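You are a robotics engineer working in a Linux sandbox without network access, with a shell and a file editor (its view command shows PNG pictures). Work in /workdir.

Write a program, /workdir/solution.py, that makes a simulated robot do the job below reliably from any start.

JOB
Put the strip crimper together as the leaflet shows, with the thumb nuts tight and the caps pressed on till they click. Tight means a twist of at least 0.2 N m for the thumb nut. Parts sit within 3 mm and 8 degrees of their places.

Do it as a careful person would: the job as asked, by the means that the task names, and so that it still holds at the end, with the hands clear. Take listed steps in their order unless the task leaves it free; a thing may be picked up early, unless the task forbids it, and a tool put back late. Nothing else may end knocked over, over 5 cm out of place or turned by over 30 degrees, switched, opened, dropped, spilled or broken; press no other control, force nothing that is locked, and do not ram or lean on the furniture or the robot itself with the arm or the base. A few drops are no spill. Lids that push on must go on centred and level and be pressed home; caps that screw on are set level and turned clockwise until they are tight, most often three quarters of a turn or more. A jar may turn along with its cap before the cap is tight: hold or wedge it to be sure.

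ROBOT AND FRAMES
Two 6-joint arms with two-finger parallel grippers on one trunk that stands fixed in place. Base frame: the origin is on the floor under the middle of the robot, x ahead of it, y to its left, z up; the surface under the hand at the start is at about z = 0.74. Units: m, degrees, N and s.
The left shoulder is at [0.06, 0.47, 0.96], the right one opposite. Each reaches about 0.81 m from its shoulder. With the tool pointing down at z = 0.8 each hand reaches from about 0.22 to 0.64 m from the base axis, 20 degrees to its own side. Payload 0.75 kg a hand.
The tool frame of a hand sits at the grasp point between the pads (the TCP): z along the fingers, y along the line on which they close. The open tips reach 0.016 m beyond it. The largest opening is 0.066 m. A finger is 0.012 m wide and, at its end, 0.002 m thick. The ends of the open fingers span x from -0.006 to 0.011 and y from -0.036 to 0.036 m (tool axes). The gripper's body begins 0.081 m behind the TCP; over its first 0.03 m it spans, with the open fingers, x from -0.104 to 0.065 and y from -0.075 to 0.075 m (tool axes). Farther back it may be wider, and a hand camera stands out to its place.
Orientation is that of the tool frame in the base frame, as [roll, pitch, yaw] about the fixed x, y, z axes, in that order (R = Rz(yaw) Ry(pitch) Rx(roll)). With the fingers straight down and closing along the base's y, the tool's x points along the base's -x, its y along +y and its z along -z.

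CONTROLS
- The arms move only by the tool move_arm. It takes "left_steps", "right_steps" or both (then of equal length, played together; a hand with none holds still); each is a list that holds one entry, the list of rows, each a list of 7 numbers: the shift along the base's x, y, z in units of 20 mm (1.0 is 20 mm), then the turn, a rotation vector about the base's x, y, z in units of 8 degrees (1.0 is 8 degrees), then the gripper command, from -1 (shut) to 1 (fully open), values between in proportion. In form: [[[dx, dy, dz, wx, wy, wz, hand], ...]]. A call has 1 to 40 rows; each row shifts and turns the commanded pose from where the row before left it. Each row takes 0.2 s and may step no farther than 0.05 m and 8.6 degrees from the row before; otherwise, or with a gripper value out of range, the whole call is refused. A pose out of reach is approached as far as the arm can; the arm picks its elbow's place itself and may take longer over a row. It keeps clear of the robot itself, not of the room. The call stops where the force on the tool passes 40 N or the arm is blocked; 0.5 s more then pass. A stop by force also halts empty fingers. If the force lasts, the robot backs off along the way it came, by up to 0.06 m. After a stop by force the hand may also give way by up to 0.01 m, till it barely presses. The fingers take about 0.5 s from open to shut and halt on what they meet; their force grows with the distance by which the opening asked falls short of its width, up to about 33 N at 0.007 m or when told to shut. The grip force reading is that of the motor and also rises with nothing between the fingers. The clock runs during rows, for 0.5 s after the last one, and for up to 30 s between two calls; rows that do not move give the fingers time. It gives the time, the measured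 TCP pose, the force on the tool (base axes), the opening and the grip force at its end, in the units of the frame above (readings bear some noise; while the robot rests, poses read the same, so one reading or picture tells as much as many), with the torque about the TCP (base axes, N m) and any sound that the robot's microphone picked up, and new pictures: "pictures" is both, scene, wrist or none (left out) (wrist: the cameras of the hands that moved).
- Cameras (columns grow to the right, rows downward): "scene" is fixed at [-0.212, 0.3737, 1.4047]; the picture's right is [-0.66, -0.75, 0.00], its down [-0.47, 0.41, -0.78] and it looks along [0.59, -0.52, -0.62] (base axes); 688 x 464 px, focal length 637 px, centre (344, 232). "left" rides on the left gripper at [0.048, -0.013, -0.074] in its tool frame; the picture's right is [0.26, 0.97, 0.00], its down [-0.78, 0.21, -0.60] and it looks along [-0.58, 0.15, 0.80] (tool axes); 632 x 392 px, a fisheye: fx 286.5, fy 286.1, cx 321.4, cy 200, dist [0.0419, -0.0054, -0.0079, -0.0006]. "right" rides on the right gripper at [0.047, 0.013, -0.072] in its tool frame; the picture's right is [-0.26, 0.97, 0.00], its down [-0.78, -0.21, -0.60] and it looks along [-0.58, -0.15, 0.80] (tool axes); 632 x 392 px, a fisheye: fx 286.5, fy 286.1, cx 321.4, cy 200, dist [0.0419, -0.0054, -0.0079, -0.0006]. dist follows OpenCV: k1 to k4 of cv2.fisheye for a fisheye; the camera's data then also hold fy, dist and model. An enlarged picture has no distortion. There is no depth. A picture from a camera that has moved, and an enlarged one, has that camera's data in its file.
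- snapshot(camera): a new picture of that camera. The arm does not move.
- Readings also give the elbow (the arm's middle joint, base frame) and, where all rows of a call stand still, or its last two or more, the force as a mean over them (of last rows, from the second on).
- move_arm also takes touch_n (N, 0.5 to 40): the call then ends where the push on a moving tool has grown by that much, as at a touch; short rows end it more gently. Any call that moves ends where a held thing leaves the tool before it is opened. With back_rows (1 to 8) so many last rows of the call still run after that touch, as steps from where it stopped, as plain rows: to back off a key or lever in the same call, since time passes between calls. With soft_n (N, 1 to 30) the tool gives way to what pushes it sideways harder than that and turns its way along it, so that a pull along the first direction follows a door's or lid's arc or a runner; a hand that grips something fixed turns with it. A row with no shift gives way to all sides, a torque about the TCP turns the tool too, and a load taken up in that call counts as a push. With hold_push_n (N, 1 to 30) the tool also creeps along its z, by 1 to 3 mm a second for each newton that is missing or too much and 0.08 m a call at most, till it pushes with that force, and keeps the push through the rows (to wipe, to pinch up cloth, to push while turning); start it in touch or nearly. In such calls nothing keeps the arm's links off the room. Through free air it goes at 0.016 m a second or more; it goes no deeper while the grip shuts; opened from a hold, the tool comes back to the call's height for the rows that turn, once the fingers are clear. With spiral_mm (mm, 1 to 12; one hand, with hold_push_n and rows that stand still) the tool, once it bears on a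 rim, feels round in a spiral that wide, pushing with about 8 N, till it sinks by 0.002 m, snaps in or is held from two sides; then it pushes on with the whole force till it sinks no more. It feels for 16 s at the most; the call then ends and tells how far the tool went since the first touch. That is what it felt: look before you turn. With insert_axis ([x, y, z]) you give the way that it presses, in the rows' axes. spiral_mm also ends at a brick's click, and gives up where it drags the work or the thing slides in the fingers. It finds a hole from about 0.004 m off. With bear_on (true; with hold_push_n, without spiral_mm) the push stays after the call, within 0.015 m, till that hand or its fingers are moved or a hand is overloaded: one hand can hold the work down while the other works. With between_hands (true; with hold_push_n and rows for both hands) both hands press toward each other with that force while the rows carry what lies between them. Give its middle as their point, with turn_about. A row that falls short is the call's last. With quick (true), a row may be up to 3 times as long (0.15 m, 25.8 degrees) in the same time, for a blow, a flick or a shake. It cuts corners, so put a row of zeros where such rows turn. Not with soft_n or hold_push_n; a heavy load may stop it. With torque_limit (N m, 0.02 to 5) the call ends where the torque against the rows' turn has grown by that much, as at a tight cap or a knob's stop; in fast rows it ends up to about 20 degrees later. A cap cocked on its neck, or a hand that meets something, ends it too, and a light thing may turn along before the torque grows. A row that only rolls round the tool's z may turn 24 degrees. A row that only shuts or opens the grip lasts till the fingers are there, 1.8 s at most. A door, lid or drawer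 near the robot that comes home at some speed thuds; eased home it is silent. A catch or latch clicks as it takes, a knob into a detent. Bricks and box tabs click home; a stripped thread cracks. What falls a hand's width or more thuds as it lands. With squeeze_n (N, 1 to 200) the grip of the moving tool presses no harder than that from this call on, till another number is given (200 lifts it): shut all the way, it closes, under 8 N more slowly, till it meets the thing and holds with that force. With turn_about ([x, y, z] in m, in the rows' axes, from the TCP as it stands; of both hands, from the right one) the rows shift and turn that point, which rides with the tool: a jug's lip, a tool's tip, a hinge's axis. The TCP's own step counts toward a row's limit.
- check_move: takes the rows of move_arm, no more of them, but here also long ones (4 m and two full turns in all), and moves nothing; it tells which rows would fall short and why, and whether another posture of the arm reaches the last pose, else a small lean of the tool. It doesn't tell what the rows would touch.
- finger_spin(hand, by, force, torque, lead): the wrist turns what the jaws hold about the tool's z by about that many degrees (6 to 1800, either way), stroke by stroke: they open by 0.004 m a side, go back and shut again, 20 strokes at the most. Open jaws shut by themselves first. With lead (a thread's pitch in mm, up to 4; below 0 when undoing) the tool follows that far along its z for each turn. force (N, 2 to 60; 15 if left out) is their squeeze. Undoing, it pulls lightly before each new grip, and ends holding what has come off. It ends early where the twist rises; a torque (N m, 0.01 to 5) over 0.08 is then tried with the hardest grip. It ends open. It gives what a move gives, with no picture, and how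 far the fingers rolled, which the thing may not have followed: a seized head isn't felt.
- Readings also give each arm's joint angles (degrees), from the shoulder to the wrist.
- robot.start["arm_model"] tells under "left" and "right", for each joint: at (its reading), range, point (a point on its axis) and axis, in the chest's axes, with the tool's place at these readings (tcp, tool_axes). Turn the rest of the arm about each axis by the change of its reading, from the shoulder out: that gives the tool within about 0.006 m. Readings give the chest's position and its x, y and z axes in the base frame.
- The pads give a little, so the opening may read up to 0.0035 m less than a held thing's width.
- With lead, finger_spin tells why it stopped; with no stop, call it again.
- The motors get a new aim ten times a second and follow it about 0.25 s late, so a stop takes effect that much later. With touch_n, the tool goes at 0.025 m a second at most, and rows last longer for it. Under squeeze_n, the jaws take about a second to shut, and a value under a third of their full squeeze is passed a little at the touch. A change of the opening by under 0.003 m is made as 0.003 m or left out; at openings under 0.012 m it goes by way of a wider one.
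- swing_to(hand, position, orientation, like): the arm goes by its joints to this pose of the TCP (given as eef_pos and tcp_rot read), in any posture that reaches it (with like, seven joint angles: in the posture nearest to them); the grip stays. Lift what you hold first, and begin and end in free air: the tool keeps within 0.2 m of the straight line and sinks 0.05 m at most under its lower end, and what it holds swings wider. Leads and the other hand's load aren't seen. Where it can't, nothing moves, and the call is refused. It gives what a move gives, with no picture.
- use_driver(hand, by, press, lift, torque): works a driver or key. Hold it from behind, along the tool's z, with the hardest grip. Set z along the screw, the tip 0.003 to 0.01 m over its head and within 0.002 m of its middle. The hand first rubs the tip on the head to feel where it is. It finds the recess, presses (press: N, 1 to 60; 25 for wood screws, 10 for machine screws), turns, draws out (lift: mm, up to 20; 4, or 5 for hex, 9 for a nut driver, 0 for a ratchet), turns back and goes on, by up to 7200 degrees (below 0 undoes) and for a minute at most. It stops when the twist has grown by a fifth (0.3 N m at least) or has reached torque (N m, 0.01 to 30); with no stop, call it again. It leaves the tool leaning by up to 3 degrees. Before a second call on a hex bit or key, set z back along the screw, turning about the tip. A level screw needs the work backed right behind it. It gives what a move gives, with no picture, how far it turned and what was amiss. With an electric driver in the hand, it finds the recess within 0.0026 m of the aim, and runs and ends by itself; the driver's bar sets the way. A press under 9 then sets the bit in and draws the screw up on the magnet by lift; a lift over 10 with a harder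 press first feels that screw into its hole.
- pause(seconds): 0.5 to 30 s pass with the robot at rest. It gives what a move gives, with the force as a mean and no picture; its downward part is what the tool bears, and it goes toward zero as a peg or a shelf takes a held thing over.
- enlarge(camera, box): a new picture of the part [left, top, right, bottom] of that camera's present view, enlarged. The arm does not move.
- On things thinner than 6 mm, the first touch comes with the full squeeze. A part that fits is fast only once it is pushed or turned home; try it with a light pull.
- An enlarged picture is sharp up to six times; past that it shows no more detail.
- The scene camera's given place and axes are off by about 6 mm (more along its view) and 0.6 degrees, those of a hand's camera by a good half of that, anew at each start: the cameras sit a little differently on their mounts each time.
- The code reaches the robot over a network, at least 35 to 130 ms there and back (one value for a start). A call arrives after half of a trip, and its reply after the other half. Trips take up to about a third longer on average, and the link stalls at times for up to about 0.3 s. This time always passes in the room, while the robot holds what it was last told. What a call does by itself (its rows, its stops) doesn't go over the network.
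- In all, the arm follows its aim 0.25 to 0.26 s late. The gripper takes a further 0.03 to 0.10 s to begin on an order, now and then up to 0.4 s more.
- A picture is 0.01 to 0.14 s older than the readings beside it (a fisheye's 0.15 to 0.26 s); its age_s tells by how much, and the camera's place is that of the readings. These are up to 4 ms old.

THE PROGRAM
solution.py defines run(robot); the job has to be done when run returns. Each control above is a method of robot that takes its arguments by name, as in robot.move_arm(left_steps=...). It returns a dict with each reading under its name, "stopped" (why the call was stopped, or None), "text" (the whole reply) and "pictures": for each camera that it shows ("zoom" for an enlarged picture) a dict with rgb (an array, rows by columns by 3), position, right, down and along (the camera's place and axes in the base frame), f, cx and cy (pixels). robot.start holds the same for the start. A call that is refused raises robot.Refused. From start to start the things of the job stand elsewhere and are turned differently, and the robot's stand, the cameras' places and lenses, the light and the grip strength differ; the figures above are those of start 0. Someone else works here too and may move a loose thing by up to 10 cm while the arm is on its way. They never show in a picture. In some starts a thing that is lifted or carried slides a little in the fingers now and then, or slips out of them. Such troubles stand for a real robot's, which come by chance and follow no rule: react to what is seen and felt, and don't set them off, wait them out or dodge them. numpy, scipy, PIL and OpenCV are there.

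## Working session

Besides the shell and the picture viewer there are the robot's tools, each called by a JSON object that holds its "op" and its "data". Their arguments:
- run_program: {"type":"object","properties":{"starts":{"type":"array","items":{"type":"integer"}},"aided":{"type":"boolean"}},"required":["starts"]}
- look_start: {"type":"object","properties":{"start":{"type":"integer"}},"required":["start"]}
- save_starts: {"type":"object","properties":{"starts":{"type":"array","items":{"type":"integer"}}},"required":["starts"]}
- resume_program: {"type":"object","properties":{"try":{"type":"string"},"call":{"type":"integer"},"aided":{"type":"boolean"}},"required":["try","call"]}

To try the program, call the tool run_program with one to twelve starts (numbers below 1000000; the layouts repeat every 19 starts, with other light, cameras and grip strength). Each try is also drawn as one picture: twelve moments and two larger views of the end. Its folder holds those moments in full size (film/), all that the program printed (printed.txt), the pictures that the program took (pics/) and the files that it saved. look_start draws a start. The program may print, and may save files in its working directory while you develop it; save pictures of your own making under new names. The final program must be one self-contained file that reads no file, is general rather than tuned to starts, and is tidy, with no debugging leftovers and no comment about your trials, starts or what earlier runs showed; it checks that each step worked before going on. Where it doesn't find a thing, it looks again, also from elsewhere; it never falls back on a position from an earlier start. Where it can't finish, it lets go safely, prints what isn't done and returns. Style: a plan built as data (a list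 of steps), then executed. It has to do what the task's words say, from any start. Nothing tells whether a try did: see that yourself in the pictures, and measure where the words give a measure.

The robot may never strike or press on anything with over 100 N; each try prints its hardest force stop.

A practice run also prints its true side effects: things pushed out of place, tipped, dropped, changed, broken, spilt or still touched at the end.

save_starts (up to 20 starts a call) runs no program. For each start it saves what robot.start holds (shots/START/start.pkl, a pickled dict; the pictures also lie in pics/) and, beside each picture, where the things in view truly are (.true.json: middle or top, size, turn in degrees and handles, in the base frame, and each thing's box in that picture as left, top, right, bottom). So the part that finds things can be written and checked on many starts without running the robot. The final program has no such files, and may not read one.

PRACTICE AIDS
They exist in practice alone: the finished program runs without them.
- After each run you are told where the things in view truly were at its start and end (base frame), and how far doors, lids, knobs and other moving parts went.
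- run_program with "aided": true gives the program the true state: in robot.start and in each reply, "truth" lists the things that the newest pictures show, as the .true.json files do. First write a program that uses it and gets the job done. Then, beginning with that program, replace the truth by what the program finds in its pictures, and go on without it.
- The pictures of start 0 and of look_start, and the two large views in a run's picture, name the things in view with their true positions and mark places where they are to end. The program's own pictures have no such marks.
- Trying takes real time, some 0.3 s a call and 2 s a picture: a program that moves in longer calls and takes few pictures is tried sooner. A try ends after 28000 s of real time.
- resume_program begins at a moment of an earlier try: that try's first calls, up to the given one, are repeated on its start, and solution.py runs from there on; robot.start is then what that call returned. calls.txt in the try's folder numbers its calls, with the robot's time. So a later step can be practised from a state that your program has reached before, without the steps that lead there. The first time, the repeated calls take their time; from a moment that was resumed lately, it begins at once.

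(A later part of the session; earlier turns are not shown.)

```bash
cd /workdir && cat src/1_head.py src/2_vision.py
```

```text
"""Assembles the strip crimper.

The hand cameras do all the measuring: edge models of the fingers, the base and the parts are fitted to their
pictures.  The right hand assembles; what lies out of its reach is first set down where it can take it.
"""
from collections import namedtuple
from contextlib import suppress
from dataclasses import dataclass
from itertools import cycle, product

import cv2
import numpy as np
from scipy.optimize import least_squares
from scipy.spatial.transform import Rotation

MM, DEG = 1e-3, np.pi / 180
EX, EY, EZ = np.eye(3)


from dev import log, checkpoint  #D
class Trouble(Exception):
    """A step did not work."""


# ---------------------------------------------------------------------------------------------------- poses

def rot(vector):
    return cv2.Rodrigues(np.asarray(vector, float))[0]


def rotvec(R):
    return Rotation.from_matrix(R).as_rotvec()


def pose(R=np.eye(3), p=(0, 0, 0)):
    T = np.eye(4)
    T[:3, :3], T[:3, 3] = R, p
    return T


def shift(p):
    return pose(p=p)


def turn(vector, about=(0, 0, 0)):
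    R = rot(vector)
    return pose(R, about - R @ about)


def twist(x):
    """The pose for six numbers: a rotation vector and a shift."""
    return pose(rot(x[:3]), x[3:])


def untwist(T):
    return np.r_[rotvec(T[:3, :3]), T[:3, 3]]


def inv(T):
    return pose(T[:3, :3].T, -T[:3, :3].T @ T[:3, 3])


def apply(T, points):
    return np.asarray(points) @ T[:3, :3].T + T[:3, 3]


def norm(v):
    return np.linalg.norm(v, axis=-1)


def unit(v):
    return v / (norm(v)[..., None] + 1e-15)


def radial(angle):
    return np.stack([np.cos(angle), np.sin(angle), np.zeros_like(angle)], -1)


def wrap(angle, period=2 * np.pi):
    return (angle + period / 2) % period - period / 2


def heading(T):
    return np.arctan2(T[1, 0], T[0, 0])


def upright(p, yaw=0.):
    return pose(rot(EZ * yaw), p)


def downward(yaw, lean=0.):
    """A hand pointing down, its camera looking toward `yaw`, its fingertips leaning that way by `lean`."""
    return rot(EZ * yaw) @ rot(-EY * lean) @ np.diag([-1., 1, -1])


# ------------------------------------------------------------------------------------------ fitting edges

class Picture:
    """A fisheye or an enlarged picture of a hand camera."""

    def __init__(self, data, gains=1.):
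        self.rgb = np.asarray(data['rgb'])
        self.size = np.array(self.rgb.shape[1::-1])
        self.focal = np.array([data['f'], data.get('fy', data['f'])])
        self.centre = np.array([data['cx'], data['cy']]) - .5
        self.dist = data.get('dist')
        self.smooth = cv2.GaussianBlur(np.float32(self.rgb * gains), (0, 0), .8)

    def pixel(self, X):
        """Where points, given in the camera's axes, appear."""
        if self.dist is None:
            return X[..., :2] / np.maximum(X[..., 2:], MM) * self.focal + self.centre
        r = norm(X[..., :2]) + 1e-12
        angle = np.arctan2(r, X[..., 2])
        bent = angle * np.polyval([*self.dist[::-1], 1], angle ** 2)
        return X[..., :2] * (bent / r)[..., None] * self.focal + self.centre

    def shows(self, u, margin=3):
        inside = ((u > margin) & (u < self.size - 1 - margin)).all(-1)
        return inside if self.dist is None else inside & (norm(u - self.centre) < self.focal[0])

    def sample(self, u):
        flat = u.reshape(len(u), -1, 2).astype(np.float32)
        values = cv2.remap(self.smooth, flat[..., 0], flat[..., 1], cv2.INTER_LINEAR, borderMode=cv2.BORDER_REPLICATE)
        return values.reshape(u.shape[:-1] + (3,))


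# Edges are arrays [point, (place, direction, outward, cue), 3].  The cue weighs the steps in log red, green and
# blue from outside to inside; a cue of zeros takes any contrast.
ANY, DARKER, BLUER = (0, 0, 0), (-.3, -.3, -.3), (0, -1, 1)


def edges(place, direction, outward, cue=ANY):
    return np.stack(np.broadcast_arrays(place, unit(np.asarray(direction, float)), outward, cue), 1).astype(float)


def line(a, b, count, outward, cue=ANY):
    a, b = np.asarray(a, float), np.asarray(b, float)
    return edges(a + (b - a) * ((np.arange(count) + .5) / count)[:, None], b - a, outward, cue)


def circle(r, z, count=40, at=(0, 0)):
    e = radial((np.arange(count) + .5) * 2 * np.pi / count)
    return edges(r * e + [*at, z], np.cross(EZ, e), e)


def polygon(corners, z, per_side=1):
    """Edges along a closed outline that runs counter-clockwise."""
    a = np.c_[corners[:, :2], np.full(len(corners), z)]
    side = np.roll(a, -1, 0) - a
    return np.concatenate([edges(a + side * (k + .5) / per_side, side, np.cross(unit(side), EZ))
                           for k in range(per_side)])


def flanks(r, z0, z1, eye, count=10, at=(0, 0)):
    """The two outlines of an upright cylinder as seen from `eye`."""
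    d = eye[:2] - at
    if norm(d) < 1.3 * r:
        return np.zeros((0, 4, 3))
    sides = radial(np.arctan2(d[1], d[0]) + np.arccos(r / norm(d)) * np.array([1, -1]))
    return np.concatenate([line(r * e + [*at, z0], r * e + [*at, z1], count, e) for e in sides])


def behind_cylinders(X, eye, cylinders):
    """Which points are hidden by upright cylinders, given as (x, y, radius, bottom, top)."""
    d = eye - X
    hidden = np.zeros(len(X), bool)
    for x, y, r, z0, z1 in cylinders:
        o = X[:, :2] - [x, y]
        t0, t1 = np.sort([(z0 - X[:, 2]) / d[:, 2], (z1 - X[:, 2]) / d[:, 2]], 0).clip(0, 1)
        t = np.clip(-(o * d[:, :2]).sum(1) / (norm(d[:, :2]) ** 2 + 1e-12), t0, t1)
        hidden |= (t1 > t0) & (norm(o + t[:, None] * d[:, :2]) < r)
    return hidden


def behind_planes(X, eye, planes):
    """Which points are hidden by a convex body, given as rows (n, c) of n.x < c."""
    planes = np.asarray(planes)
    rate = (eye - X) @ planes[:, :3].T + 1e-12
    t = (planes[:, 3] - X @ planes[:, :3].T) / rate
    return np.where(rate < 0, t, 0).max(1).clip(0) < np.where(rate > 0, t, 1).min(1).clip(None, 1)


def project(picture, T, e):
    """Edges in the picture: their points in the camera's axes, their pixels and their outward normals."""
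    X = apply(T, e[:, 0])
    u = picture.pixel(X)
    along, out = (picture.pixel(X + 1e-5 * e[:, k] @ T[:3, :3].T) - u for k in (1, 2))
    n = unit(along[:, ::-1] * [1, -1])
    return X, u, n * np.where((out * n).sum(1) < 0, -1, 1)[:, None]


def steps_across(picture, u, n, cue, reach):
    """The contrast steps within `reach` pixels along each normal: their offsets and strengths."""
    s = np.arange(-reach - 1, reach + 1.01, .5)
    beside = (n[:, ::-1] * [1, -1])[:, None] * np.array([-1.5, 0, 1.5])[:, None]
    v = picture.sample((u[:, None] + beside)[:, :, None] + n[:, None, None] * s[:, None]).mean(1)
    step = (v[:, :-2] - v[:, 2:]) / (v.mean((1, 2), keepdims=True) + 30)
    cued = (np.log((v[:, :-2] + 20) / (v[:, 2:] + 20)) * cue[:, None]).sum(2).clip(0)
    g = np.where(cue.any(1)[:, None], cued, np.sqrt((step ** 2).mean(2)))
    a, b, c = g[:, :-2], g[:, 1:-1], g[:, 2:]
    peak = (b >= a) & (b > c) & (b > .012)
    return np.where(peak, s[2:-2] + .25 * (a - c) / np.minimum(a - 2 * b + c, -1e-9), 1e3), np.where(peak, b, 0)


def in_sight(picture, T, model, covered):
    e = model(inv(T)[:3, 3])
    X = apply(T, e[:, 0])
    return e[picture.shows(picture.pixel(X)) & (X[:, 2] > .02) & ~covered(X)]


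def best_pose(picture, poses, model, covered, reach):
    """Of some poses in the camera's axes, the one whose edges meet the most contrast."""
    def score(T):
        e = in_sight(picture, T, model, covered)
        if len(e) < 8:
            return 0
        offset, strength = steps_across(picture, *project(picture, T, e)[1:], e[:, 3], reach)
        return (np.sqrt(strength.clip(0, .08)) * np.exp(-(offset / reach) ** 2)).max(1).mean()
    return max(poses, key=score)


Fit = namedtuple('Fit', 'T match count info')


def fit_edges(picture, T, model, covered, spread, reach, prior=None, pivot=(0, 0, 0)):
    """Refines the pose `T` of a model in the camera's axes.

    `spread` is how far, in the model's axes and about `pivot`, the pose may be expected to lie from `prior`;
    `reach` is how far from each edge its picture is sought at first.
    Gives the pose, the share of edge points that were found, their number and the information on the pose.
    """
    prior, pivot = T if prior is None else prior, np.asarray(pivot, float)
    stiffness = np.diag(1 / np.asarray(spread) ** 2)
    pixels = picture.focal[0] / norm(apply(T, pivot))
    finest = max(2.2, .3 * MM * pixels)
    widest = max(reach * pixels, finest)
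    for reach in np.geomspace(widest, finest, 2 + int(1.3 * np.log2(widest / finest))):
        e = in_sight(picture, T, model, covered)
        if len(e) < 8:
            return Fit(T, 0., 0, stiffness)
        X, u, n = project(picture, T, e)
        offset, strength = steps_across(picture, u, n, e[:, 3], reach)
        trust = np.sqrt(strength.clip(0, .08) / .08 * strength / (strength.max(1, keepdims=True) + 1e-9))
        slide = np.stack([((picture.pixel(X + 1e-5 * T[:3, k]) - u) * n).sum(1) / 1e-5 for k in range(3)], 1)
        J = np.c_[np.cross(e[:, 0] - pivot, slide), slide]
        strain = untwist(shift(-pivot) @ inv(prior) @ T @ shift(pivot))
        x, rows = np.zeros(6), np.arange(len(e))
        for scale in np.geomspace(.7 * reach, .25 * reach, 6):
            weight = trust / (1 + ((offset - (J @ x)[:, None]) / scale) ** 2) ** 2
            best = weight.argmax(1)
            weighted = J.T * weight[rows, best] / (2 * scale) ** 2
            info = weighted @ J + stiffness
            x = np.linalg.solve(info, weighted @ offset[rows, best] - stiffness @ strain)
        T = T @ shift(pivot) @ twist(x) @ shift(-pivot)
    return Fit(T, float((abs(offset[rows, best] - J @ x) < .45 * finest).mean()), len(e), info)
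```

```bash
cd /workdir && cat src/3_shapes.py src/4_arm.py
```

```text
# ------------------------------------------------------------------------------------------ the things

@dataclass(eq=False)
class Kind:
    """A kind of part.  Its frame lies under its middle, with z up its axis."""
    name: str
    radius: float
    height: float
    bore: float             # radius of the hole in its top
    fixed: np.ndarray       # edges that do not depend on the view
    solids: list            # (radius or outline, bottom, top) of what hides its edges
    period: float = 0.      # the turn after which it looks the same; 0 if it is round
    dome: float = 0.        # the height of its rounded top
    clarity: float = 1.     # the share of its edges that stand out; glossy sides mirror what is round them

    def __post_init__(self):
        def radii(outline):
            rim = polygon(outline, 0, 40)[:, 0]
            return np.interp(np.arange(720) * DEG / 2, np.arctan2(rim[:, 1], rim[:, 0]), norm(rim), period=2 * np.pi)
        self.solids = [(r if np.isscalar(r) else radii(r), z0, z1) for r, z0, z1 in self.solids]

    def model(self, eye):
        e = [self.fixed] + [flanks(r, z0, z1, eye) for r, z0, z1 in self.solids if np.isscalar(r)]
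        if self.dome:
            centre, size = EZ * (self.height - self.dome), np.array([self.radius, self.radius, self.dome])
            view = (eye - centre) / size
            side = unit(np.cross(view, EZ))
            axes = np.array([side, np.cross(side, unit(view)), unit(view)])
            rim = (radial(np.linspace(.1, np.pi - .1, 30)) * np.sqrt(1 - norm(view) ** -2) + EZ / norm(view)) @ axes
            e.append(edges(centre + rim * size, np.cross(rim, view) * size, rim * size))
        e = np.concatenate(e)
        return e[~self.hides(e[:, 0], eye)]

    def hides(self, X, eye):
        ray = X[:, None] + unit(eye - X)[:, None] * np.geomspace(.4 * MM, .07, 40)[:, None]
        r, angle, z = norm(ray[..., :2]), np.arctan2(ray[..., 1], ray[..., 0]), ray[..., 2]
        hidden = np.zeros(len(X), bool)
        for outline, z0, z1 in self.solids:
            if not np.isscalar(outline):
                outline = outline[np.round(angle / DEG * 2).astype(int)]
            hidden |= ((r < outline - 5e-5) & (r > self.bore + 5e-5) & (z > z0) & (z < z1 - 5e-5)).any(1)
        return hidden


CHAMFER = .6 * MM


def tube(name, r, h, bore, chamfers_show=True, clarity=1.):
    c = CHAMFER
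    fixed = [circle(r - c, h), circle(r, c / 3), circle(bore + c, h, 24)]
    fixed += [circle(r, h - c), circle(bore, h - c, 24)] * chamfers_show
    return Kind(name, r, h, bore + c, np.concatenate(fixed), [(r, c / 3, h - c)], clarity=clarity)


def cap(name, r, h, dome):
    return Kind(name, r, h, 0, circle(r, 0, 60), [(r, 0, h - dome)], dome=dome, clarity=.85)


def rollers():
    tooth = np.array([[18.53, -1.85, 0], [21, -1.46, 0], [23.15, -.61, 0]]) * MM
    tooth = np.r_[tooth, tooth[::-1] * [1, -1, 1]]
    flutes = np.concatenate([tooth @ rot(EZ * k * 20 * DEG).T for k in range(18)])
    hexagon = .0112 * radial(np.arange(6) * 60 * DEG)
    body = [polygon(flutes, .024), polygon(flutes, 0)]
    hub = [circle(.00633, .047), polygon(hexagon, .047, 6), circle(.0117, .024), circle(.0117, .0344)]
    return (Kind('plain roller', .023, .024, .00633, np.concatenate(body + [circle(.00633, .024)]),
                 [(flutes, 0, .024)], 20 * DEG),
            Kind('driving roller', .023, .047, .00633, np.concatenate(body + hub),
                 [(flutes, 0, .024), (.0117, .024, .0344), (hexagon, .035, .047)], 60 * DEG))


def knob():
    angle = np.arange(48) * 7.5 * DEG
    lobes = radial(angle) * (.0227 + .00227 * np.cos(6 * angle))[:, None]
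    fixed = [polygon(lobes, .02, 2), polygon(lobes, 0, 2), circle(.0063, .02)]
    return Kind('knob', .025, .02, .0063, np.concatenate(fixed), [(lobes, 0, .02)], 60 * DEG)


def thumb_nut():
    knurl = radial(np.arange(72) * 5 * DEG) * np.resize([1, .97], 72)[:, None]
    fixed = [polygon(.0124 * knurl, .014), polygon(.013 * knurl, .0134), polygon(.013 * knurl, .0045),
             circle(.00385, .014, 24)]
    return Kind('thumb nut', .013, .014, .0039, np.concatenate(fixed), [(.013 * knurl, .0045, .0134)], 10 * DEG,
                clarity=.8)


def bridge_plate():
    corners = [radial((np.linspace(0, 90, 5) + 90 * k) * DEG) * .012 + [x * .083, y * .008, 0]
               for k, (x, y) in enumerate([(1, 1), (-1, 1), (-1, -1), (1, -1)])]
    outline = np.concatenate(corners)
    fixed = [polygon(outline, z) for z in (0, .007)]
    fixed += [line([-.08, y, z], [.08, y, z], 30, EY * y) for y in (-.02, .02) for z in (0, .007)]
    fixed += [circle(.0124, .007, 30, (.0218, 0))] + [circle(.0034, .007, 16, (x, 0)) for x in (-.078, -.0218, .078)]
    return Kind('bridge plate', .02, .007, 0, np.concatenate(fixed), [(outline, 0, .007)], 360 * DEG)


SLEEVE = tube('spacer sleeve', .008, .034, .00335)
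BUSH = tube('steel bush', .006, .034, .00335, clarity=.8)
COLLAR = tube('bronze collar', .013, .009, .00635, chamfers_show=False)
GUIDE = tube('guide roller', .011, .030, .00335)
GREEN_CAP = cap('green cap', .008, .013, .004)
RED_CAP = cap('red cap', .011, .0145, .0055)
PLAIN, DRIVING = rollers()
KNOB, NUT, BRIDGE = knob(), thumb_nut(), bridge_plate()

# The base's frame lies in the middle of its top.  Its posts: place, radius, height and chamfer.
Post = namedtuple('Post', 'name x y radius height chamfer')
STUD_A = Post('outer stud', -.078, .022, .00296, .053, .0011)
STUD_B = Post('middle stud', -.0218, .022, .00296, .053, .0011)
STUD_C = Post('other outer stud', .078, .022, .00296, .053, .0011)
SHAFT = Post('shaft', .0218, .022, .00594, .073, .0015)
PIN_A = Post('pin', -.0235, -.038, .00296, .039, .0011)
PIN_B = Post('other pin', .0235, -.038, .00296, .039, .0011)
POSTS = STUD_A, STUD_B, STUD_C, SHAFT, PIN_A, PIN_B
BASE_HALF, BASE_SIDE, BASE_FILLET = np.array([.1, .06]), .0144, .00293
BASE_TOP = .016     # above the table


def base_outline(eye):
    """The outline of the base's slab, whose edges are rounded."""
    e = []
    for axis, sign in (0, 1), (0, -1), (1, 1), (1, -1):
        out, along = np.eye(3)[axis] * sign, np.eye(3)[1 - axis]
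        depth = BASE_SIDE - BASE_FILLET if eye @ out > BASE_HALF[axis] else BASE_FILLET
        core = out * (BASE_HALF[axis] - BASE_FILLET) - EZ * depth
        n = unit(np.cross(along, eye - core))
        n *= np.sign(n @ out)
        half = along * (BASE_HALF[1 - axis] - .006)
        e.append(line(core + BASE_FILLET * n - half, core + BASE_FILLET * n + half, 50 if axis else 30, n, BLUER))
    return np.concatenate(e)


def base_model(eye):
    e = [base_outline(eye)]
    for _, x, y, r, h, c in POSTS:
        e += [circle(r - .9 * c, h, 16, (x, y)), circle(r, h - 1.1 * c, 20, (x, y)), circle(r, 0, 12, (x, y)),
              flanks(r, .003, h - c, eye, 8, (x, y))]
    e = np.concatenate(e)
    return e[~behind_cylinders(e[:, 0], eye, [(x, y, r - 2e-4, 0, h - 1.3 * c) for _, x, y, r, h, c in POSTS])]


# A tray is a square with rounded corners.  Its frame lies in its middle, level with the top of its rim.
TRAY_HALF, TRAY_CORNER, TRAY_WALL = .13, .012, .005
TRAY_RIM, TRAY_FLOOR = .012, .004   # above the table
TRAY_EDGES = polygon(TRAY_HALF * np.array([[1, 1], [-1, 1], [-1, -1], [1, -1]]), 0, 80)


def beyond_rim(tray, X):
    """How far points lie outside the middle of a tray's rim, seen from above; negative in the tray."""
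    d = abs(apply(inv(tray), X)[..., :2]) - TRAY_HALF + TRAY_CORNER
    return norm(d.clip(0)) + d.max(-1).clip(None, 0) - TRAY_CORNER + TRAY_WALL / 2


# A hand's frame lies between the ends of its fingers.  Each finger is a pyramid; its faces lie, at a height d above
# its end, at a + b d from the middle (half width) or from the opening's side (inner and outer face).
HALF_WIDTH, OUTER_HALF_WIDTH, INNER_FACE, OUTER_FACE = (.0051, .345), (.0048, .205), (0, .097), (.0019, .44)
TIPS = shift([.0034, 0, .016])     # the hand in the axes of the TCP
WIDEST = .066


def finger_edges(opening):
    def corner(width, face, x, y, d):
        return np.array([x * (width[0] + width[1] * d), y * (opening / 2 + face[0] + face[1] * d), -d])
    e = []
    for y in -1, 1:
        far, near, outer = (HALF_WIDTH, INNER_FACE, -1, y), (HALF_WIDTH, INNER_FACE, 1, y), \
            (OUTER_HALF_WIDTH, OUTER_FACE, 1, y)
        e += [line(corner(*far, 0), corner(*far, .03), 20, (-1, -y, 0), DARKER),
              line(corner(*near, 0), corner(*far, 0), 10, (0, -y, 1), DARKER),
              line(corner(*outer, 0), corner(*outer, .03), 20, (1, y, 1), DARKER)]
    return np.concatenate(e)


def behind_fingers(X, eye, opening, margin=.7 * MM):
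    hidden = np.zeros(len(X), bool)
    half = opening / 2
    for y in -1, 1:
        blade = [(0, 0, 1, margin), (0, -y, -INNER_FACE[1], margin - half),
                 (0, y, OUTER_FACE[1], half + OUTER_FACE[0] + margin)]
        blade += [(x, 0, HALF_WIDTH[1], HALF_WIDTH[0] + margin) for x in (-1, 1)]
        root = [(0, 0, 1, -.047), (0, -y, 0, -half - .007), (0, y, 0, half + .05), (1, 0, 0, .023), (-1, 0, 0, .023)]
        hidden |= behind_planes(X, eye, blade) | behind_planes(X, eye, root)
    return hidden


# ------------------------------------------------------------------------------------------------ the arms

Look = namedtuple('Look', 'arm q opening picture')


class Arm:
    """One arm.  `q` are joint readings; the true joints lie `offsets` from them."""
    JOINTS = [0, 1, 3, 4, 5, 6]
    STIFFNESS = np.array([26, 160, 136, 6, 22, 6])     # N m / rad
    STARTING = np.array([1, 2, 5, .5, 1, .3])    # what it costs in precision to set each joint moving

    def __init__(self, robot, side):
        self.robot, self.side = robot, side
        model, chest = robot.start['arm_model'][side], np.array(robot.start['chest position'])
        self.q = self.q_model = np.radians(model['at'])[self.JOINTS]
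        self.limits = np.radians(model['range'])[self.JOINTS].T
        self.points = np.array(model['point'])[self.JOINTS] + chest
        self.axes = unit(np.array(model['axis'])[self.JOINTS])
        self.tool = pose(Rotation.from_matrix(np.transpose(model['tool_axes'])).as_matrix(), model['tcp'] + chest)
        self.shoulder = self.points[1]
        self.heard = ''
        self.read(robot.start)
        self.aim = None
        self.grip = WIDEST
        # A joint stops short of its aim by its sag and by its friction; both are learnt as the arm moves.
        self.lag = np.radians([[0, -.7, -.45, 0, 0, 0], [.15, .62, .48, .15, .25, .15]]).T
        self.lag_doubt = np.tile(np.diag(np.radians([.2, .1]) ** 2), (6, 1, 1))
        self.offsets = np.zeros(6)
        self.gains = np.ones(3)     # these take the cast out of its camera's colours
        camera = robot.start['pictures'][side]
        self.fisheye = Picture(camera)
        axes = Rotation.from_matrix(np.transpose([camera['right'], camera['down'], camera['along']])).as_matrix()
        self.mount = inv(self.hand()) @ pose(axes, camera['position'])

    # ---- kinematics

    def tcp(self, q, with_jacobian=False):
        T, axes, points = np.eye(4), [], []
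        for axis, point, angle in zip(self.axes, self.points, q - self.q_model):
            axes.append(T[:3, :3] @ axis)
            points.append(apply(T, point))
            T = T @ turn(axis * angle, point)
        T = T @ self.tool
        return (T, np.c_[axes, np.cross(axes, T[:3, 3] - points)].T) if with_jacobian else T

    def joints_for_tcp(self, goal, q):
        for _ in range(30):
            T, J = self.tcp(q, True)
            error = np.r_[rotvec(goal[:3, :3] @ T[:3, :3].T), goal[:3, 3] - T[:3, 3]]
            if abs(error).max() < 1e-6:
                return q
            step = np.linalg.solve(J.T @ J + 1e-6 * np.eye(6), J.T @ error)
            q = q + step * min(1, .4 / abs(step).max())
        return None

    def hand(self, q=None):
        return self.tcp((self.q if q is None else q) + self.offsets) @ TIPS

    def camera(self, q=None):
        return self.hand(q) @ self.mount

    def solve(self, hand, near=None):
        """The joint readings at which the hand has this pose, or None if it is out of easy reach."""
        wrist = apply(hand @ inv(TIPS) @ inv(self.tool), self.points[4]) - self.shoulder
        if norm(wrist) > (.591 if near is None else .602):
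            return None
        bearing = np.arctan2(wrist[1], wrist[0])
        seed = np.array([np.sign(self.axes[0, 2]) * bearing, .5, 1, 0, 1.4, 0]) if near is None else near + self.offsets
        q = self.joints_for_tcp(hand @ inv(TIPS), seed)
        if q is None:
            return None
        q = wrap(q - self.offsets)
        margin = (12 if near is None else 1) * DEG
        return q if (q > self.limits[0] + margin).all() and (q < self.limits[1] - margin).all() else None

    def joints_near(self, hand, near):
        q = self.solve(hand, near)
        if q is None:
            raise Trouble(f'the {self.side} hand cannot reach {hand[:3, 3].round(2)}')
        return q

    def bearing(self, point):
        return np.arctan2(*(point - self.shoulder)[1::-1])

    def reach(self, point):
        return norm((point - self.shoulder)[..., :2])

    # ---- moving

    def read(self, reply):
        self.reply = reply
        R = Rotation.from_euler('xyz', reply[f'{self.side}_tcp_rot'], degrees=True).as_matrix()
        rounded = np.radians(reply[f'{self.side}_joint angles'])[self.JOINTS]
        q = self.joints_for_tcp(pose(R, reply[f'{self.side}_eef_pos']), rounded)
        self.q = rounded if q is None else q
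        self.heard += reply.get('heard') or ''
        self.opening = reply[f'{self.side}_opening']
        self.force = np.array(reply[f'{self.side}_ft_force'])
        self.twist = reply[f'{self.side}_moment'][2]

    def anchor(self):
        """Gives the robot an aim that is known here: the one that keeps the arm where it is."""
        self.aim = self.tcp(self.q + self.lag[:, 0])
        angles = Rotation.from_matrix(self.aim[:3, :3]).as_euler('xyz', degrees=True)
        with suppress(self.robot.Refused):  # as it is next to the robot's body, where the aim is about that anyway
            self.read(self.robot.swing_to(hand=self.side, position=self.aim[:3, 3].tolist(),
                                          orientation=angles.tolist(), like=self.reply[f'{self.side}_joint angles']))

    def send(self, aims, swift=False, **options):
        rows = []
        for aim in aims:
            step = np.r_[(aim[:3, 3] - self.aim[:3, 3]) / .02, rotvec(aim[:3, :3] @ self.aim[:3, :3].T) / (8 * DEG)]
            count = int(max(norm(step[:3]) / 2.45, norm(step[3:]) / (2.95 if swift else 1.06))) + 1
            rows += [[*map(float, step / count), float(2 * self.grip / WIDEST - 1)]] * count
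            self.aim = aim
        for first in range(0, len(rows), 40):
            self.read(self.robot.move_arm(**{f'{self.side}_steps': [rows[first:first + 40]]}, **options))
            if self.reply['stopped']:
                raise Trouble(f'the {self.side} arm was stopped: {self.reply["stopped"]}')
            if 'out of reach' in self.reply['text']:
                raise Trouble(f'the {self.side} arm fell short')

    def follow(self, path, free=True, **options):
        """Goes through joint readings, aiming beyond each by what the joint will lag; learns that in `free` air."""
        q, way, aims = self.q, np.zeros(6), []
        for goal in path:
            way = np.where(abs(goal - q) > .02 * DEG / len(path), np.sign(goal - q), way)
            q = goal
            aims.append(q + self.lag[:, 0] + way * self.lag[:, 1])
        moved, pace = abs(q - self.q).max(), abs(q - ([self.q] + list(path))[-2]).max()
        self.send([self.tcp(aim) for aim in aims + aims[-1:]], **options)
        self.lag_doubt += np.diag(np.radians([.01 + .4 * moved, .003 + .03 * moved]) ** 2)
        for k in np.flatnonzero(way * free):
            h, P = np.array([1, way[k]]), self.lag_doubt[k]
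            gain = P @ h / (h @ P @ h + (.07 * DEG + .04 * pace) ** 2)
            self.lag[k] += gain * (aims[-1][k] - self.q[k] - h @ self.lag[k])
            P -= np.outer(gain, h @ P)
        log('follow', len(path), 'err', ((self.q - q) / DEG).round(2), 'way', way.astype(int), 'F', self.force, level=2)  #D
        if self.reply.get('heard'): log('heard', self.reply['heard'], self.opening)  #D

    def rest(self, rows=1, grip=None):
        """Stays where it is without pushing; the fingers may open or shut."""
        self.grip = self.grip if grip is None else min(grip, WIDEST)
        self.follow([self.q] * rows)

    def travel(self, hand):
        """Goes to a pose in a straight line, turning as the joints' ranges allow; for long ways through free air."""
        start, goal = self.hand()[:3, 3], self.joints_near(hand, None)
        rows = int(max(norm(hand[:3, 3] - start) / .04, abs(goal - self.q).max() / (7.5 * DEG))) + 1
        path = np.linspace(self.q, goal, rows + 1)
        for q, point in zip(path, np.linspace(start, hand[:3, 3], rows + 1)):
            straight = self.solve(pose(self.hand(q)[:3, :3], point), q)
            q[:] = q if straight is None else straight
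        self.follow(path[1:])

    def glide(self, hand, pace=.012, free=True):
        """Goes to a pose near by along a straight line, at most `pace` in a row."""
        start, path = self.hand(), [self.q]
        way = untwist(inv(start) @ hand)
        count = int(max(norm(way[3:]) / pace, norm(way[:3]) / (6 * DEG))) + 1
        for k in range(count):
            path.append(self.joints_near(start @ twist(way * (k + 1) / count), path[-1]))
        self.follow(path[1:], free)

    def nudge(self, hand, focus, rows=1, free=True):
        """A small, exact move of the point `focus` of the hand.  Joints that it can do without stay stuck."""
        now = self.hand()
        at = apply(now, focus)
        tcp, J = self.tcp(self.q + self.offsets, True)
        J[3:] += np.cross(J[:3].T, at - tcp[:3, 3]).T
        weight = 1 / np.array([.35 * DEG] * 3 + [.1 * MM, .1 * MM, .4 * MM])
        J, error = J * weight[:, None], np.r_[rotvec(hand[:3, :3] @ now[:3, :3].T), apply(hand, focus) - at] * weight

        def attempt(moving):
            step = np.zeros(6)
            step[moving] = np.linalg.lstsq(J[:, moving], error, rcond=None)[0]
            return norm(J @ step - error) ** 2 + self.STARTING @ moving, step
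        step = min((attempt(np.array(moving)) for moving in product((False, True), repeat=6)), key=lambda a: a[0])[1]
        self.follow(np.linspace(self.q, self.q + step, rows + 1)[1:], free)

    def push(self, hand, force, rows=3):
        """Makes for a pose near by and bears down there with a force."""
        goal = self.joints_near(hand, self.q)
        load = -force * self.tcp(goal + self.offsets, True)[1][5] / self.STIFFNESS
        aim = self.tcp(goal + self.lag[:, 0] + np.tanh(load / (.3 * DEG)) * self.lag[:, 1] + load)
        way = untwist(inv(self.aim) @ aim)
        self.send([self.aim @ twist(way * (k + 1) / rows) for k in range(rows)])

    def haul(self, way):
        """Shifts the hand against a steady drag, bearing harder on each joint that stays behind."""
        start, load, count = self.hand(), np.zeros(6), int(norm(way) / .003) + 1
        for k in *range(1, count), count, count, count:
            goal = self.joints_near(shift(way * k / count) @ start, self.q)
            self.send([self.tcp(goal + self.lag[:, 0] + load)] * 2)
            load += .6 * (goal - self.q)
            log('haul', ((self.hand() - start)[:3, 3] / MM).round(1), (load / DEG).round(1), self.force, level=2)  #D

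    def roll(self, to, pace=23 * DEG, **options):
        """Turns the last joint alone; as its reading grows, a hand that points down turns clockwise."""
        angle = to - self.joints_for_tcp(self.aim, self.q)[5]
        count = min(int(abs(angle) / pace) + 1, 40)
        self.send([self.aim @ turn(EZ * angle * (k + 1) / count) for k in range(count)], swift=True, **options)

    def place(self, hand, focus, within):
        """Brings the point `focus` of the hand to within a distance, sideways, of where it is at a pose."""
        self.glide(hand)
        for _ in range(5):
            error = apply(self.hand(), focus) - apply(hand, focus)
            log('place', (error / MM).round(2), level=2)  #D
            if norm(error[:2]) < within and abs(error[2]) < max(2 * within, MM):
                break
            self.nudge(hand, focus)

    def over(self, hand, height):
        """The pose straight above another with the fingertips at a height, drawn in if the arm needs that."""
        lifted, inward = shift(EZ * max(height - hand[2, 3], 0)) @ hand, -radial(self.bearing(hand[:3, 3]))
        goals = (shift(inward * back) @ lifted for back in np.arange(0, .05, .005))
        return next((goal for goal in goals if self.solve(goal) is not None), lifted)

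    def rise(self, height):
        if self.hand()[2, 3] < height - 5 * MM:
            self.glide(self.over(self.hand(), height), .025)

    # ---- looking

    def look(self, point=None, radius=None):
        """An enlarged picture: of a ball round a point, or else of the view past the fingers."""
        centre, half = np.array([self.fisheye.centre[0], 130]), 130
        if point is not None:
            X = apply(inv(self.camera()), point)
            centre, half = self.fisheye.pixel(X), int(np.clip(radius / norm(X) * self.fisheye.focal[0], 40, 190))
        corner = np.clip(np.round(centre) - half, 0, self.fisheye.size - 2 * half)
        reply = self.robot.enlarge(camera=self.side, box=[int(v) for v in (*corner, *(corner + 2 * half))])
        return Look(self, self.q, self.opening, Picture(reply['pictures']['zoom'], self.gains))

    def view(self, point, distance, yaw=None, lean=-22 * DEG):
        """A pose of the hand that shows a point past the fingers, leaning by `lean` or as much more as it takes."""
        yaw = self.bearing(point) if yaw is None else yaw
        for lean in np.arange(lean, 40 * DEG, 3 * DEG):
            camera = pose(downward(yaw, lean)) @ self.mount
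            hand = pose(downward(yaw, lean), point - apply(camera, distance * np.array([0, -.24, .97])))
            if self.solve(hand) is not None:
                return hand
        raise Trouble(f'the {self.side} camera cannot be brought to see {point.round(2)}')

    def covers(self, opening):
        """Tells which points, in the camera's axes, the fingers hide."""
        return lambda X: behind_fingers(apply(self.mount, X), self.mount[:3, 3], opening)
```

```bash
cd /workdir && cat src/5_calib.py src/6_detect.py
```

```text
# ------------------------------------------------------------------------------------------- calibration

def nothing(X):
    return np.zeros(len(X), bool)


def adjoint(T):
    R = T[:3, :3]
    return np.block([[R, np.zeros((3, 3))], [np.cross(T[:3, 3], R.T).T, R]])


def plane(xs, ys, height):
    return np.stack(np.broadcast_arrays(xs[:, None], ys[None], height), -1)


def flattened(look, height, xs, ys):
    """A picture as laid onto a level plane, indexed [x, y], and where that is seen."""
    X = apply(inv(look.arm.camera(look.q)), plane(xs, ys, height))
    u = look.picture.pixel(X)
    fingers = look.arm.covers(look.opening)(X[::3, ::3].reshape(-1, 3)).reshape(X[::3, ::3].shape[:2])
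    fingers = cv2.resize(cv2.dilate(np.uint8(fingers), np.ones((3, 3))), (len(ys), len(xs)))
    return look.picture.sample(u), look.picture.shows(u) & (X[..., 2] > .02) & (fingers == 0)


def fit_mount(look):
    """Finds how the camera sits on the hand from how it sees the fingers."""
    arm = look.arm
    fingers, nominal = finger_edges(look.opening), inv(arm.mount)
    ray = unit(arm.mount[:3, 3])
    fits = []
    for depth in -.008, 0, .008:
        starts = [nominal @ shift(ray * depth + [x * MM, y * MM, 0]) for x in (-6, -3, 0, 3, 6) for y in (-6, -3, 0, 3, 6)]
        start = best_pose(look.picture, starts, lambda eye: fingers, nothing, 16)
        fits.append(fit_edges(look.picture, start, lambda eye: fingers, nothing, [.3 * DEG] * 3 + [.01] * 3, .003,
                              nominal))
    return max(fits, key=lambda fit: fit.match)


def white_balance(look):
    """The gains of red, green and blue that bring the fingers' inner faces near to their usual dark grey."""
    faces = [(x, y * (look.opening / 2 + INNER_FACE[1] * d), -d)
             for d in np.linspace(.004, .025, 10) for x in np.linspace(-.004, .004, 5) for y in (-1, 1)]
    colours = look.picture.sample(look.picture.pixel(apply(inv(look.arm.mount), faces)))
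    return (np.array([40, 39, 35.5]) / np.median(colours, 0)) ** .8


def blue_slab(look, table):
    """Where, but for half a turn, the base would cover the most blue in a picture: the share of blue and the pose."""
    cell, top = 3 * MM, table + BASE_TOP
    xs, ys = np.arange(.1, .75, cell), np.arange(-.75, .4, cell)
    rgb, seen = flattened(look, top, xs, ys)
    r, g, b = np.log(rgb + 5).transpose(2, 0, 1)
    blue = cv2.GaussianBlur(np.float32(seen & (b - g > .19) & (b - r > .25) & (b - r < .75)), (0, 0), 1.5)
    round_about, found = plane(*[np.arange(-40, 41) * cell] * 2, 0), []
    for yaw in np.arange(0, 180, 4) * DEG:
        slab = (abs(round_about @ rot(EZ * yaw))[..., :2] < BASE_HALF).all(-1)
        share = cv2.filter2D(blue, -1, slab / slab.sum(), borderType=cv2.BORDER_CONSTANT)
        i, j = np.unravel_index(share.argmax(), share.shape)
        found.append((share[i, j], upright([xs[i], ys[j], top], yaw)))
    return max(found, key=lambda slab: slab[0])


def fit_base_afresh(look, table):
    """The pose of the bare base in the camera's axes, from a picture that shows most of it."""
    slab, covered, fits = blue_slab(look, table)[1], look.arm.covers(look.opening), []
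    for flip in 0, np.pi:
        T = rough = inv(look.arm.camera(look.q)) @ slab @ turn(EZ * flip)
        spread = [4 * DEG, 4 * DEG, 10 * DEG, .03, .03, .02]
        T = fit_edges(look.picture, T, base_outline, covered, spread, .025).T
        fits.append(fit_edges(look.picture, T, base_model, covered, spread, .004, rough))
    return max(fits, key=lambda fit: fit.match)


def calibrate(arms, mounts, sightings, table):
    """Finds the joints' offsets, the cameras' mounts and the base's pose from sightings (look, fit) of the base."""
    def whiten(covariance):
        return np.linalg.cholesky(np.linalg.inv(covariance)).T

    wobble = np.diag([.08 * DEG] * 3 + [.4 * MM] * 3) ** 2
    weights = [whiten(np.linalg.inv(fit.info) + adjoint(inv(fit.T)) @ wobble @ adjoint(inv(fit.T)).T)
               for _, fit in sightings]
    first = sightings[0][0].arm.camera(sightings[0][0].q) @ sightings[0][1].T

    def adopt(x):
        for arm, mount, own in zip(arms, mounts, x[4:].reshape(-1, 12)):
            arm.offsets, arm.mount = own[:6], inv(mount.T @ twist(own[6:]))
        return upright([first[0, 3] + x[0], first[1, 3] + x[1], table + BASE_TOP + x[2]], heading(first) + x[3])

    def misfit(x):
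        base = adopt(x)
        terms = [W @ untwist(inv(look.arm.camera(look.q) @ fit.T) @ base) for W, (look, fit) in zip(weights, sightings)]
        for mount, own in zip(mounts, x[4:].reshape(-1, 12)):
            terms += [own[:6] / (3 * DEG), np.linalg.cholesky(mount.info).T @ own[6:]]
        return np.concatenate(terms + [x[2:3] / (3 * MM)])

    return adopt(least_squares(misfit, np.zeros(4 + 12 * len(arms)), loss='soft_l1', f_scale=2, x_scale=.01).x)


# --------------------------------------------------------------------------------------- finding parts

# What each kind shows from above: the rings on its top, and the colour of the band between two radii as ranges of
# log(red / green), log(blue / green) and log(brightness).
Looks = namedtuple('Looks', 'rings band colour')
BLACK, PALE = ((-.22, .22), (-.28, .22), (0, 4.75)), ((-.25, .2), (-.17, .2), (4.35, 9))
RED = (.45, 2), (-.28, .2), (0, 9)
LOOKS = {
    SLEEVE: Looks((3.6, 7.8), (4.5, 7), BLACK),
    KNOB: Looks((6.3,), (8, 18), BLACK),
    BUSH: Looks((3.7, 5.7), (4.2, 5.2), ((-.4, .25), (-.2, .2), (4.1, 9))),
    PLAIN: Looks((6.3,), (8, 17), PALE),
    BRIDGE: Looks((12.4,), (14, 18), PALE),
    COLLAR: Looks((6.7, 12.7), (8, 11.5), ((.25, .9), (-.85, -.15), (0, 9))),
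    GUIDE: Looks((3.6, 10.8), (5, 9.5), ((0, .4), (-1.9, -.55), (0, 9))),
    NUT: Looks((3.7, 12.5), (5, 11), ((-.08, .45), (-1.4, -.15), (0, 9))),
    GREEN_CAP: Looks((7.9,), (0, 6), ((-1.5, -.3), (-1.2, -.3), (0, 9))),
    RED_CAP: Looks((10.9,), (0, 9), RED),
    DRIVING: Looks((6.3,), (7.3, 9), RED),
}
CELL = MM
SURFACES = 2 * MM       # trays and mats lie about this much, give or take as much, above the table


@dataclass(eq=False)
class Part:
    kind: Kind
    T: np.ndarray
    match: float = 1.

    @property
    def middle(self):
        return apply(self.T, EZ * self.kind.height / 2)


def footprint(look, height):
    """The ranges of x and y that a picture shows on a level plane."""
    camera, picture = look.arm.camera(look.q), look.picture
    corners = np.c_[(np.array([[0, 0], [0, 1], [1, 0], [1, 1]]) * picture.size - picture.centre) / picture.focal, [1] * 4]
    rays = unit(corners @ camera[:3, :3].T)
    hits = camera[:2, 3] + rays[:, :2] * ((camera[2, 3] - height) / np.maximum(-rays[:, 2], .5))[:, None]
    return (np.arange(low, high, CELL) for low, high in zip(hits.min(0), hits.max(0)))


def edge_field(rgb):
    """Colour edges as complex numbers: the square of their contrast, at twice the angle of their normal."""
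    logs = np.log(rgb + 20)
    return ((cv2.Sobel(logs, -1, 0, 1) + 1j * cv2.Sobel(logs, -1, 1, 0)) ** 2).mean(2) / 64


def agreement(field, kernel):
    """How well edges run as a kernel has them, at each place."""
    return sum(cv2.filter2D(np.float32(part(field)), -1, part(kernel), borderType=cv2.BORDER_CONSTANT)
               for part in (np.real, np.imag))


def ring_kernel(inner, outer):
    half = int(outer) + 2
    at = np.add.outer(np.arange(-half, half + 1), 1j * np.arange(-half, half + 1))
    weight = np.clip(abs(at) - inner + 1, 0, 1) * np.clip(outer - abs(at) + 1, 0, 1)
    return weight / weight.sum() * np.exp(2j * np.angle(at))


def fit_part(look, kind, T, spread, reach, others=(), turned=0., covered=None):
    """Fits a part near the pose `T` in the room, or near some `others`; it may be `turned` that much either way."""
    camera, covered = look.arm.camera(look.q), covered or look.arm.covers(look.opening)
    fits = []
    for start in T, *others:
        start = inv(camera) @ start
        if kind.period and turned:
            turns = np.arange(-turned, turned, min(kind.period / 8, 3 * DEG))
            start = best_pose(look.picture, [start @ turn(EZ * angle) for angle in turns], kind.model, covered, 4)
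        fits.append(fit_edges(look.picture, start, kind.model, covered, spread, reach, pivot=EZ * kind.height / 2))
    fit = max(fits, key=lambda fit: fit.match * fit.count)
    return fit._replace(T=camera @ fit.T, match=min(fit.match / kind.clarity, 1))


def spot(look, table, kinds=LOOKS):
    """The parts that stand upright in a picture."""
    eye, level = look.arm.camera(look.q)[:3, 3], table + .02
    xs, ys = footprint(look, level)
    rgb, seen = flattened(look, level, xs, ys)
    field = edge_field(rgb)
    field = field / (abs(field) + .02 ** 2) * seen
    logs = np.log(rgb + 10)
    shades = logs[..., 0] - logs[..., 1], logs[..., 2] - logs[..., 1], logs.mean(2)
    found = []
    for kind in kinds:
        rings, band, colour = LOOKS[kind]
        foot = table + SURFACES + (.011 if kind is BRIDGE else 0)
        top = foot + kind.height - kind.dome
        scale = (eye[2] - level) / (eye[2] - top)
        right_colour = np.all([(shade > low) & (shade < high) for shade, (low, high) in zip(shades, colour)], 0)
        share = cv2.filter2D(np.float32(right_colour & seen), -1, abs(ring_kernel(*np.multiply(band, scale))))
        if share.max() < .6:
            continue
        roundness = np.min([agreement(field, ring_kernel(r * scale, r * scale)) for r in rings], 0)
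        score = roundness * share * (share > .6)
        peaks = np.argwhere((score > .42) & (score == cv2.dilate(score, np.ones((15, 15)))))
        for i, j in sorted(peaks, key=lambda peak: -score[tuple(peak)])[:5]:
            centre = eye[:2] + (np.array([xs[i], ys[j]]) - eye[:2]) / scale
            T = upright([*centre, foot])
            if kind is BRIDGE:
                turns = [T @ turn(EZ * angle) @ shift(-EX * SHAFT.x) for angle in np.arange(0, 360, 2) * DEG]
                camera = look.arm.camera(look.q)
                T = camera @ best_pose(look.picture, [inv(camera) @ T for T in turns], kind.model,
                                       look.arm.covers(look.opening), 5)
            fit = fit_part(look, kind, T, [.4 * DEG, .4 * DEG, 5 * DEG, .004, .004, .003], .003,
                           turned=kind.period / 2 * (kind is not BRIDGE))
            if fit.match > .6 and abs(fit.T[2, 3] - foot) < .009:
                found.append(Part(kind, fit.T, fit.match * score[i, j] ** .5))
    return distinct(found)


def distinct(parts):
    """Of sightings that stand in each other's place, the best."""
    kept = []
    for part in sorted(parts, key=lambda part: -part.match):
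        if all(norm((part.middle - other.middle)[:2]) > .8 * (part.kind.radius + other.kind.radius) for other in kept):
            kept.append(part)
    return kept


def find_trays(looks, table):
    """The poses of the trays, from pictures that together show the table."""
    cell, top = 2 * MM, table + TRAY_RIM
    xs, ys = np.arange(.1, .75, cell), np.arange(-.8, .5, cell)
    fields, seen = zip(*((edge_field(rgb), seen) for rgb, seen in (flattened(look, top, xs, ys) for look in looks)))
    field = sum(f / (abs(f) + .03 ** 2) * s for f, s in zip(fields, seen)) / np.maximum(sum(seen), 1)
    yaws, scores, trays = np.arange(-45, 45, 1.5) * DEG, [], []
    for yaw in yaws:
        places, normals = (TRAY_EDGES[:, k] @ rot(EZ * yaw).T for k in (0, 2))
        kernel = np.zeros((191, 191), complex)
        kernel[(*(np.round(places[:, :2] / cell).astype(int) + 95).T,)] = (normals @ [1, 1j, 0]) ** 2 / len(places)
        scores.append(agreement(field, kernel))
    scores = np.array(scores)
    while scores.max() > .68:
        k, i, j = np.unravel_index(scores.argmax(), scores.shape)
        trays.append(upright([xs[i], ys[j], top], yaws[k]))
        scores[:, (abs(xs - xs[i])[:, None] < .24) & (abs(ys - ys[j]) < .24)] = 0
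    return trays


def refit_tray(look, tray):
    """The pose of a tray, put right if a picture shows enough of its rim."""
    camera = look.arm.camera(look.q)
    fit = fit_edges(look.picture, inv(camera) @ tray, lambda eye: TRAY_EDGES, look.arm.covers(look.opening),
                    [.01 * DEG, .01 * DEG, DEG, .003, .003, .0001], .006)
    return upright((camera @ fit.T)[:3, 3], heading(camera @ fit.T)) if fit.count > 25 and fit.match > .6 else tray
```

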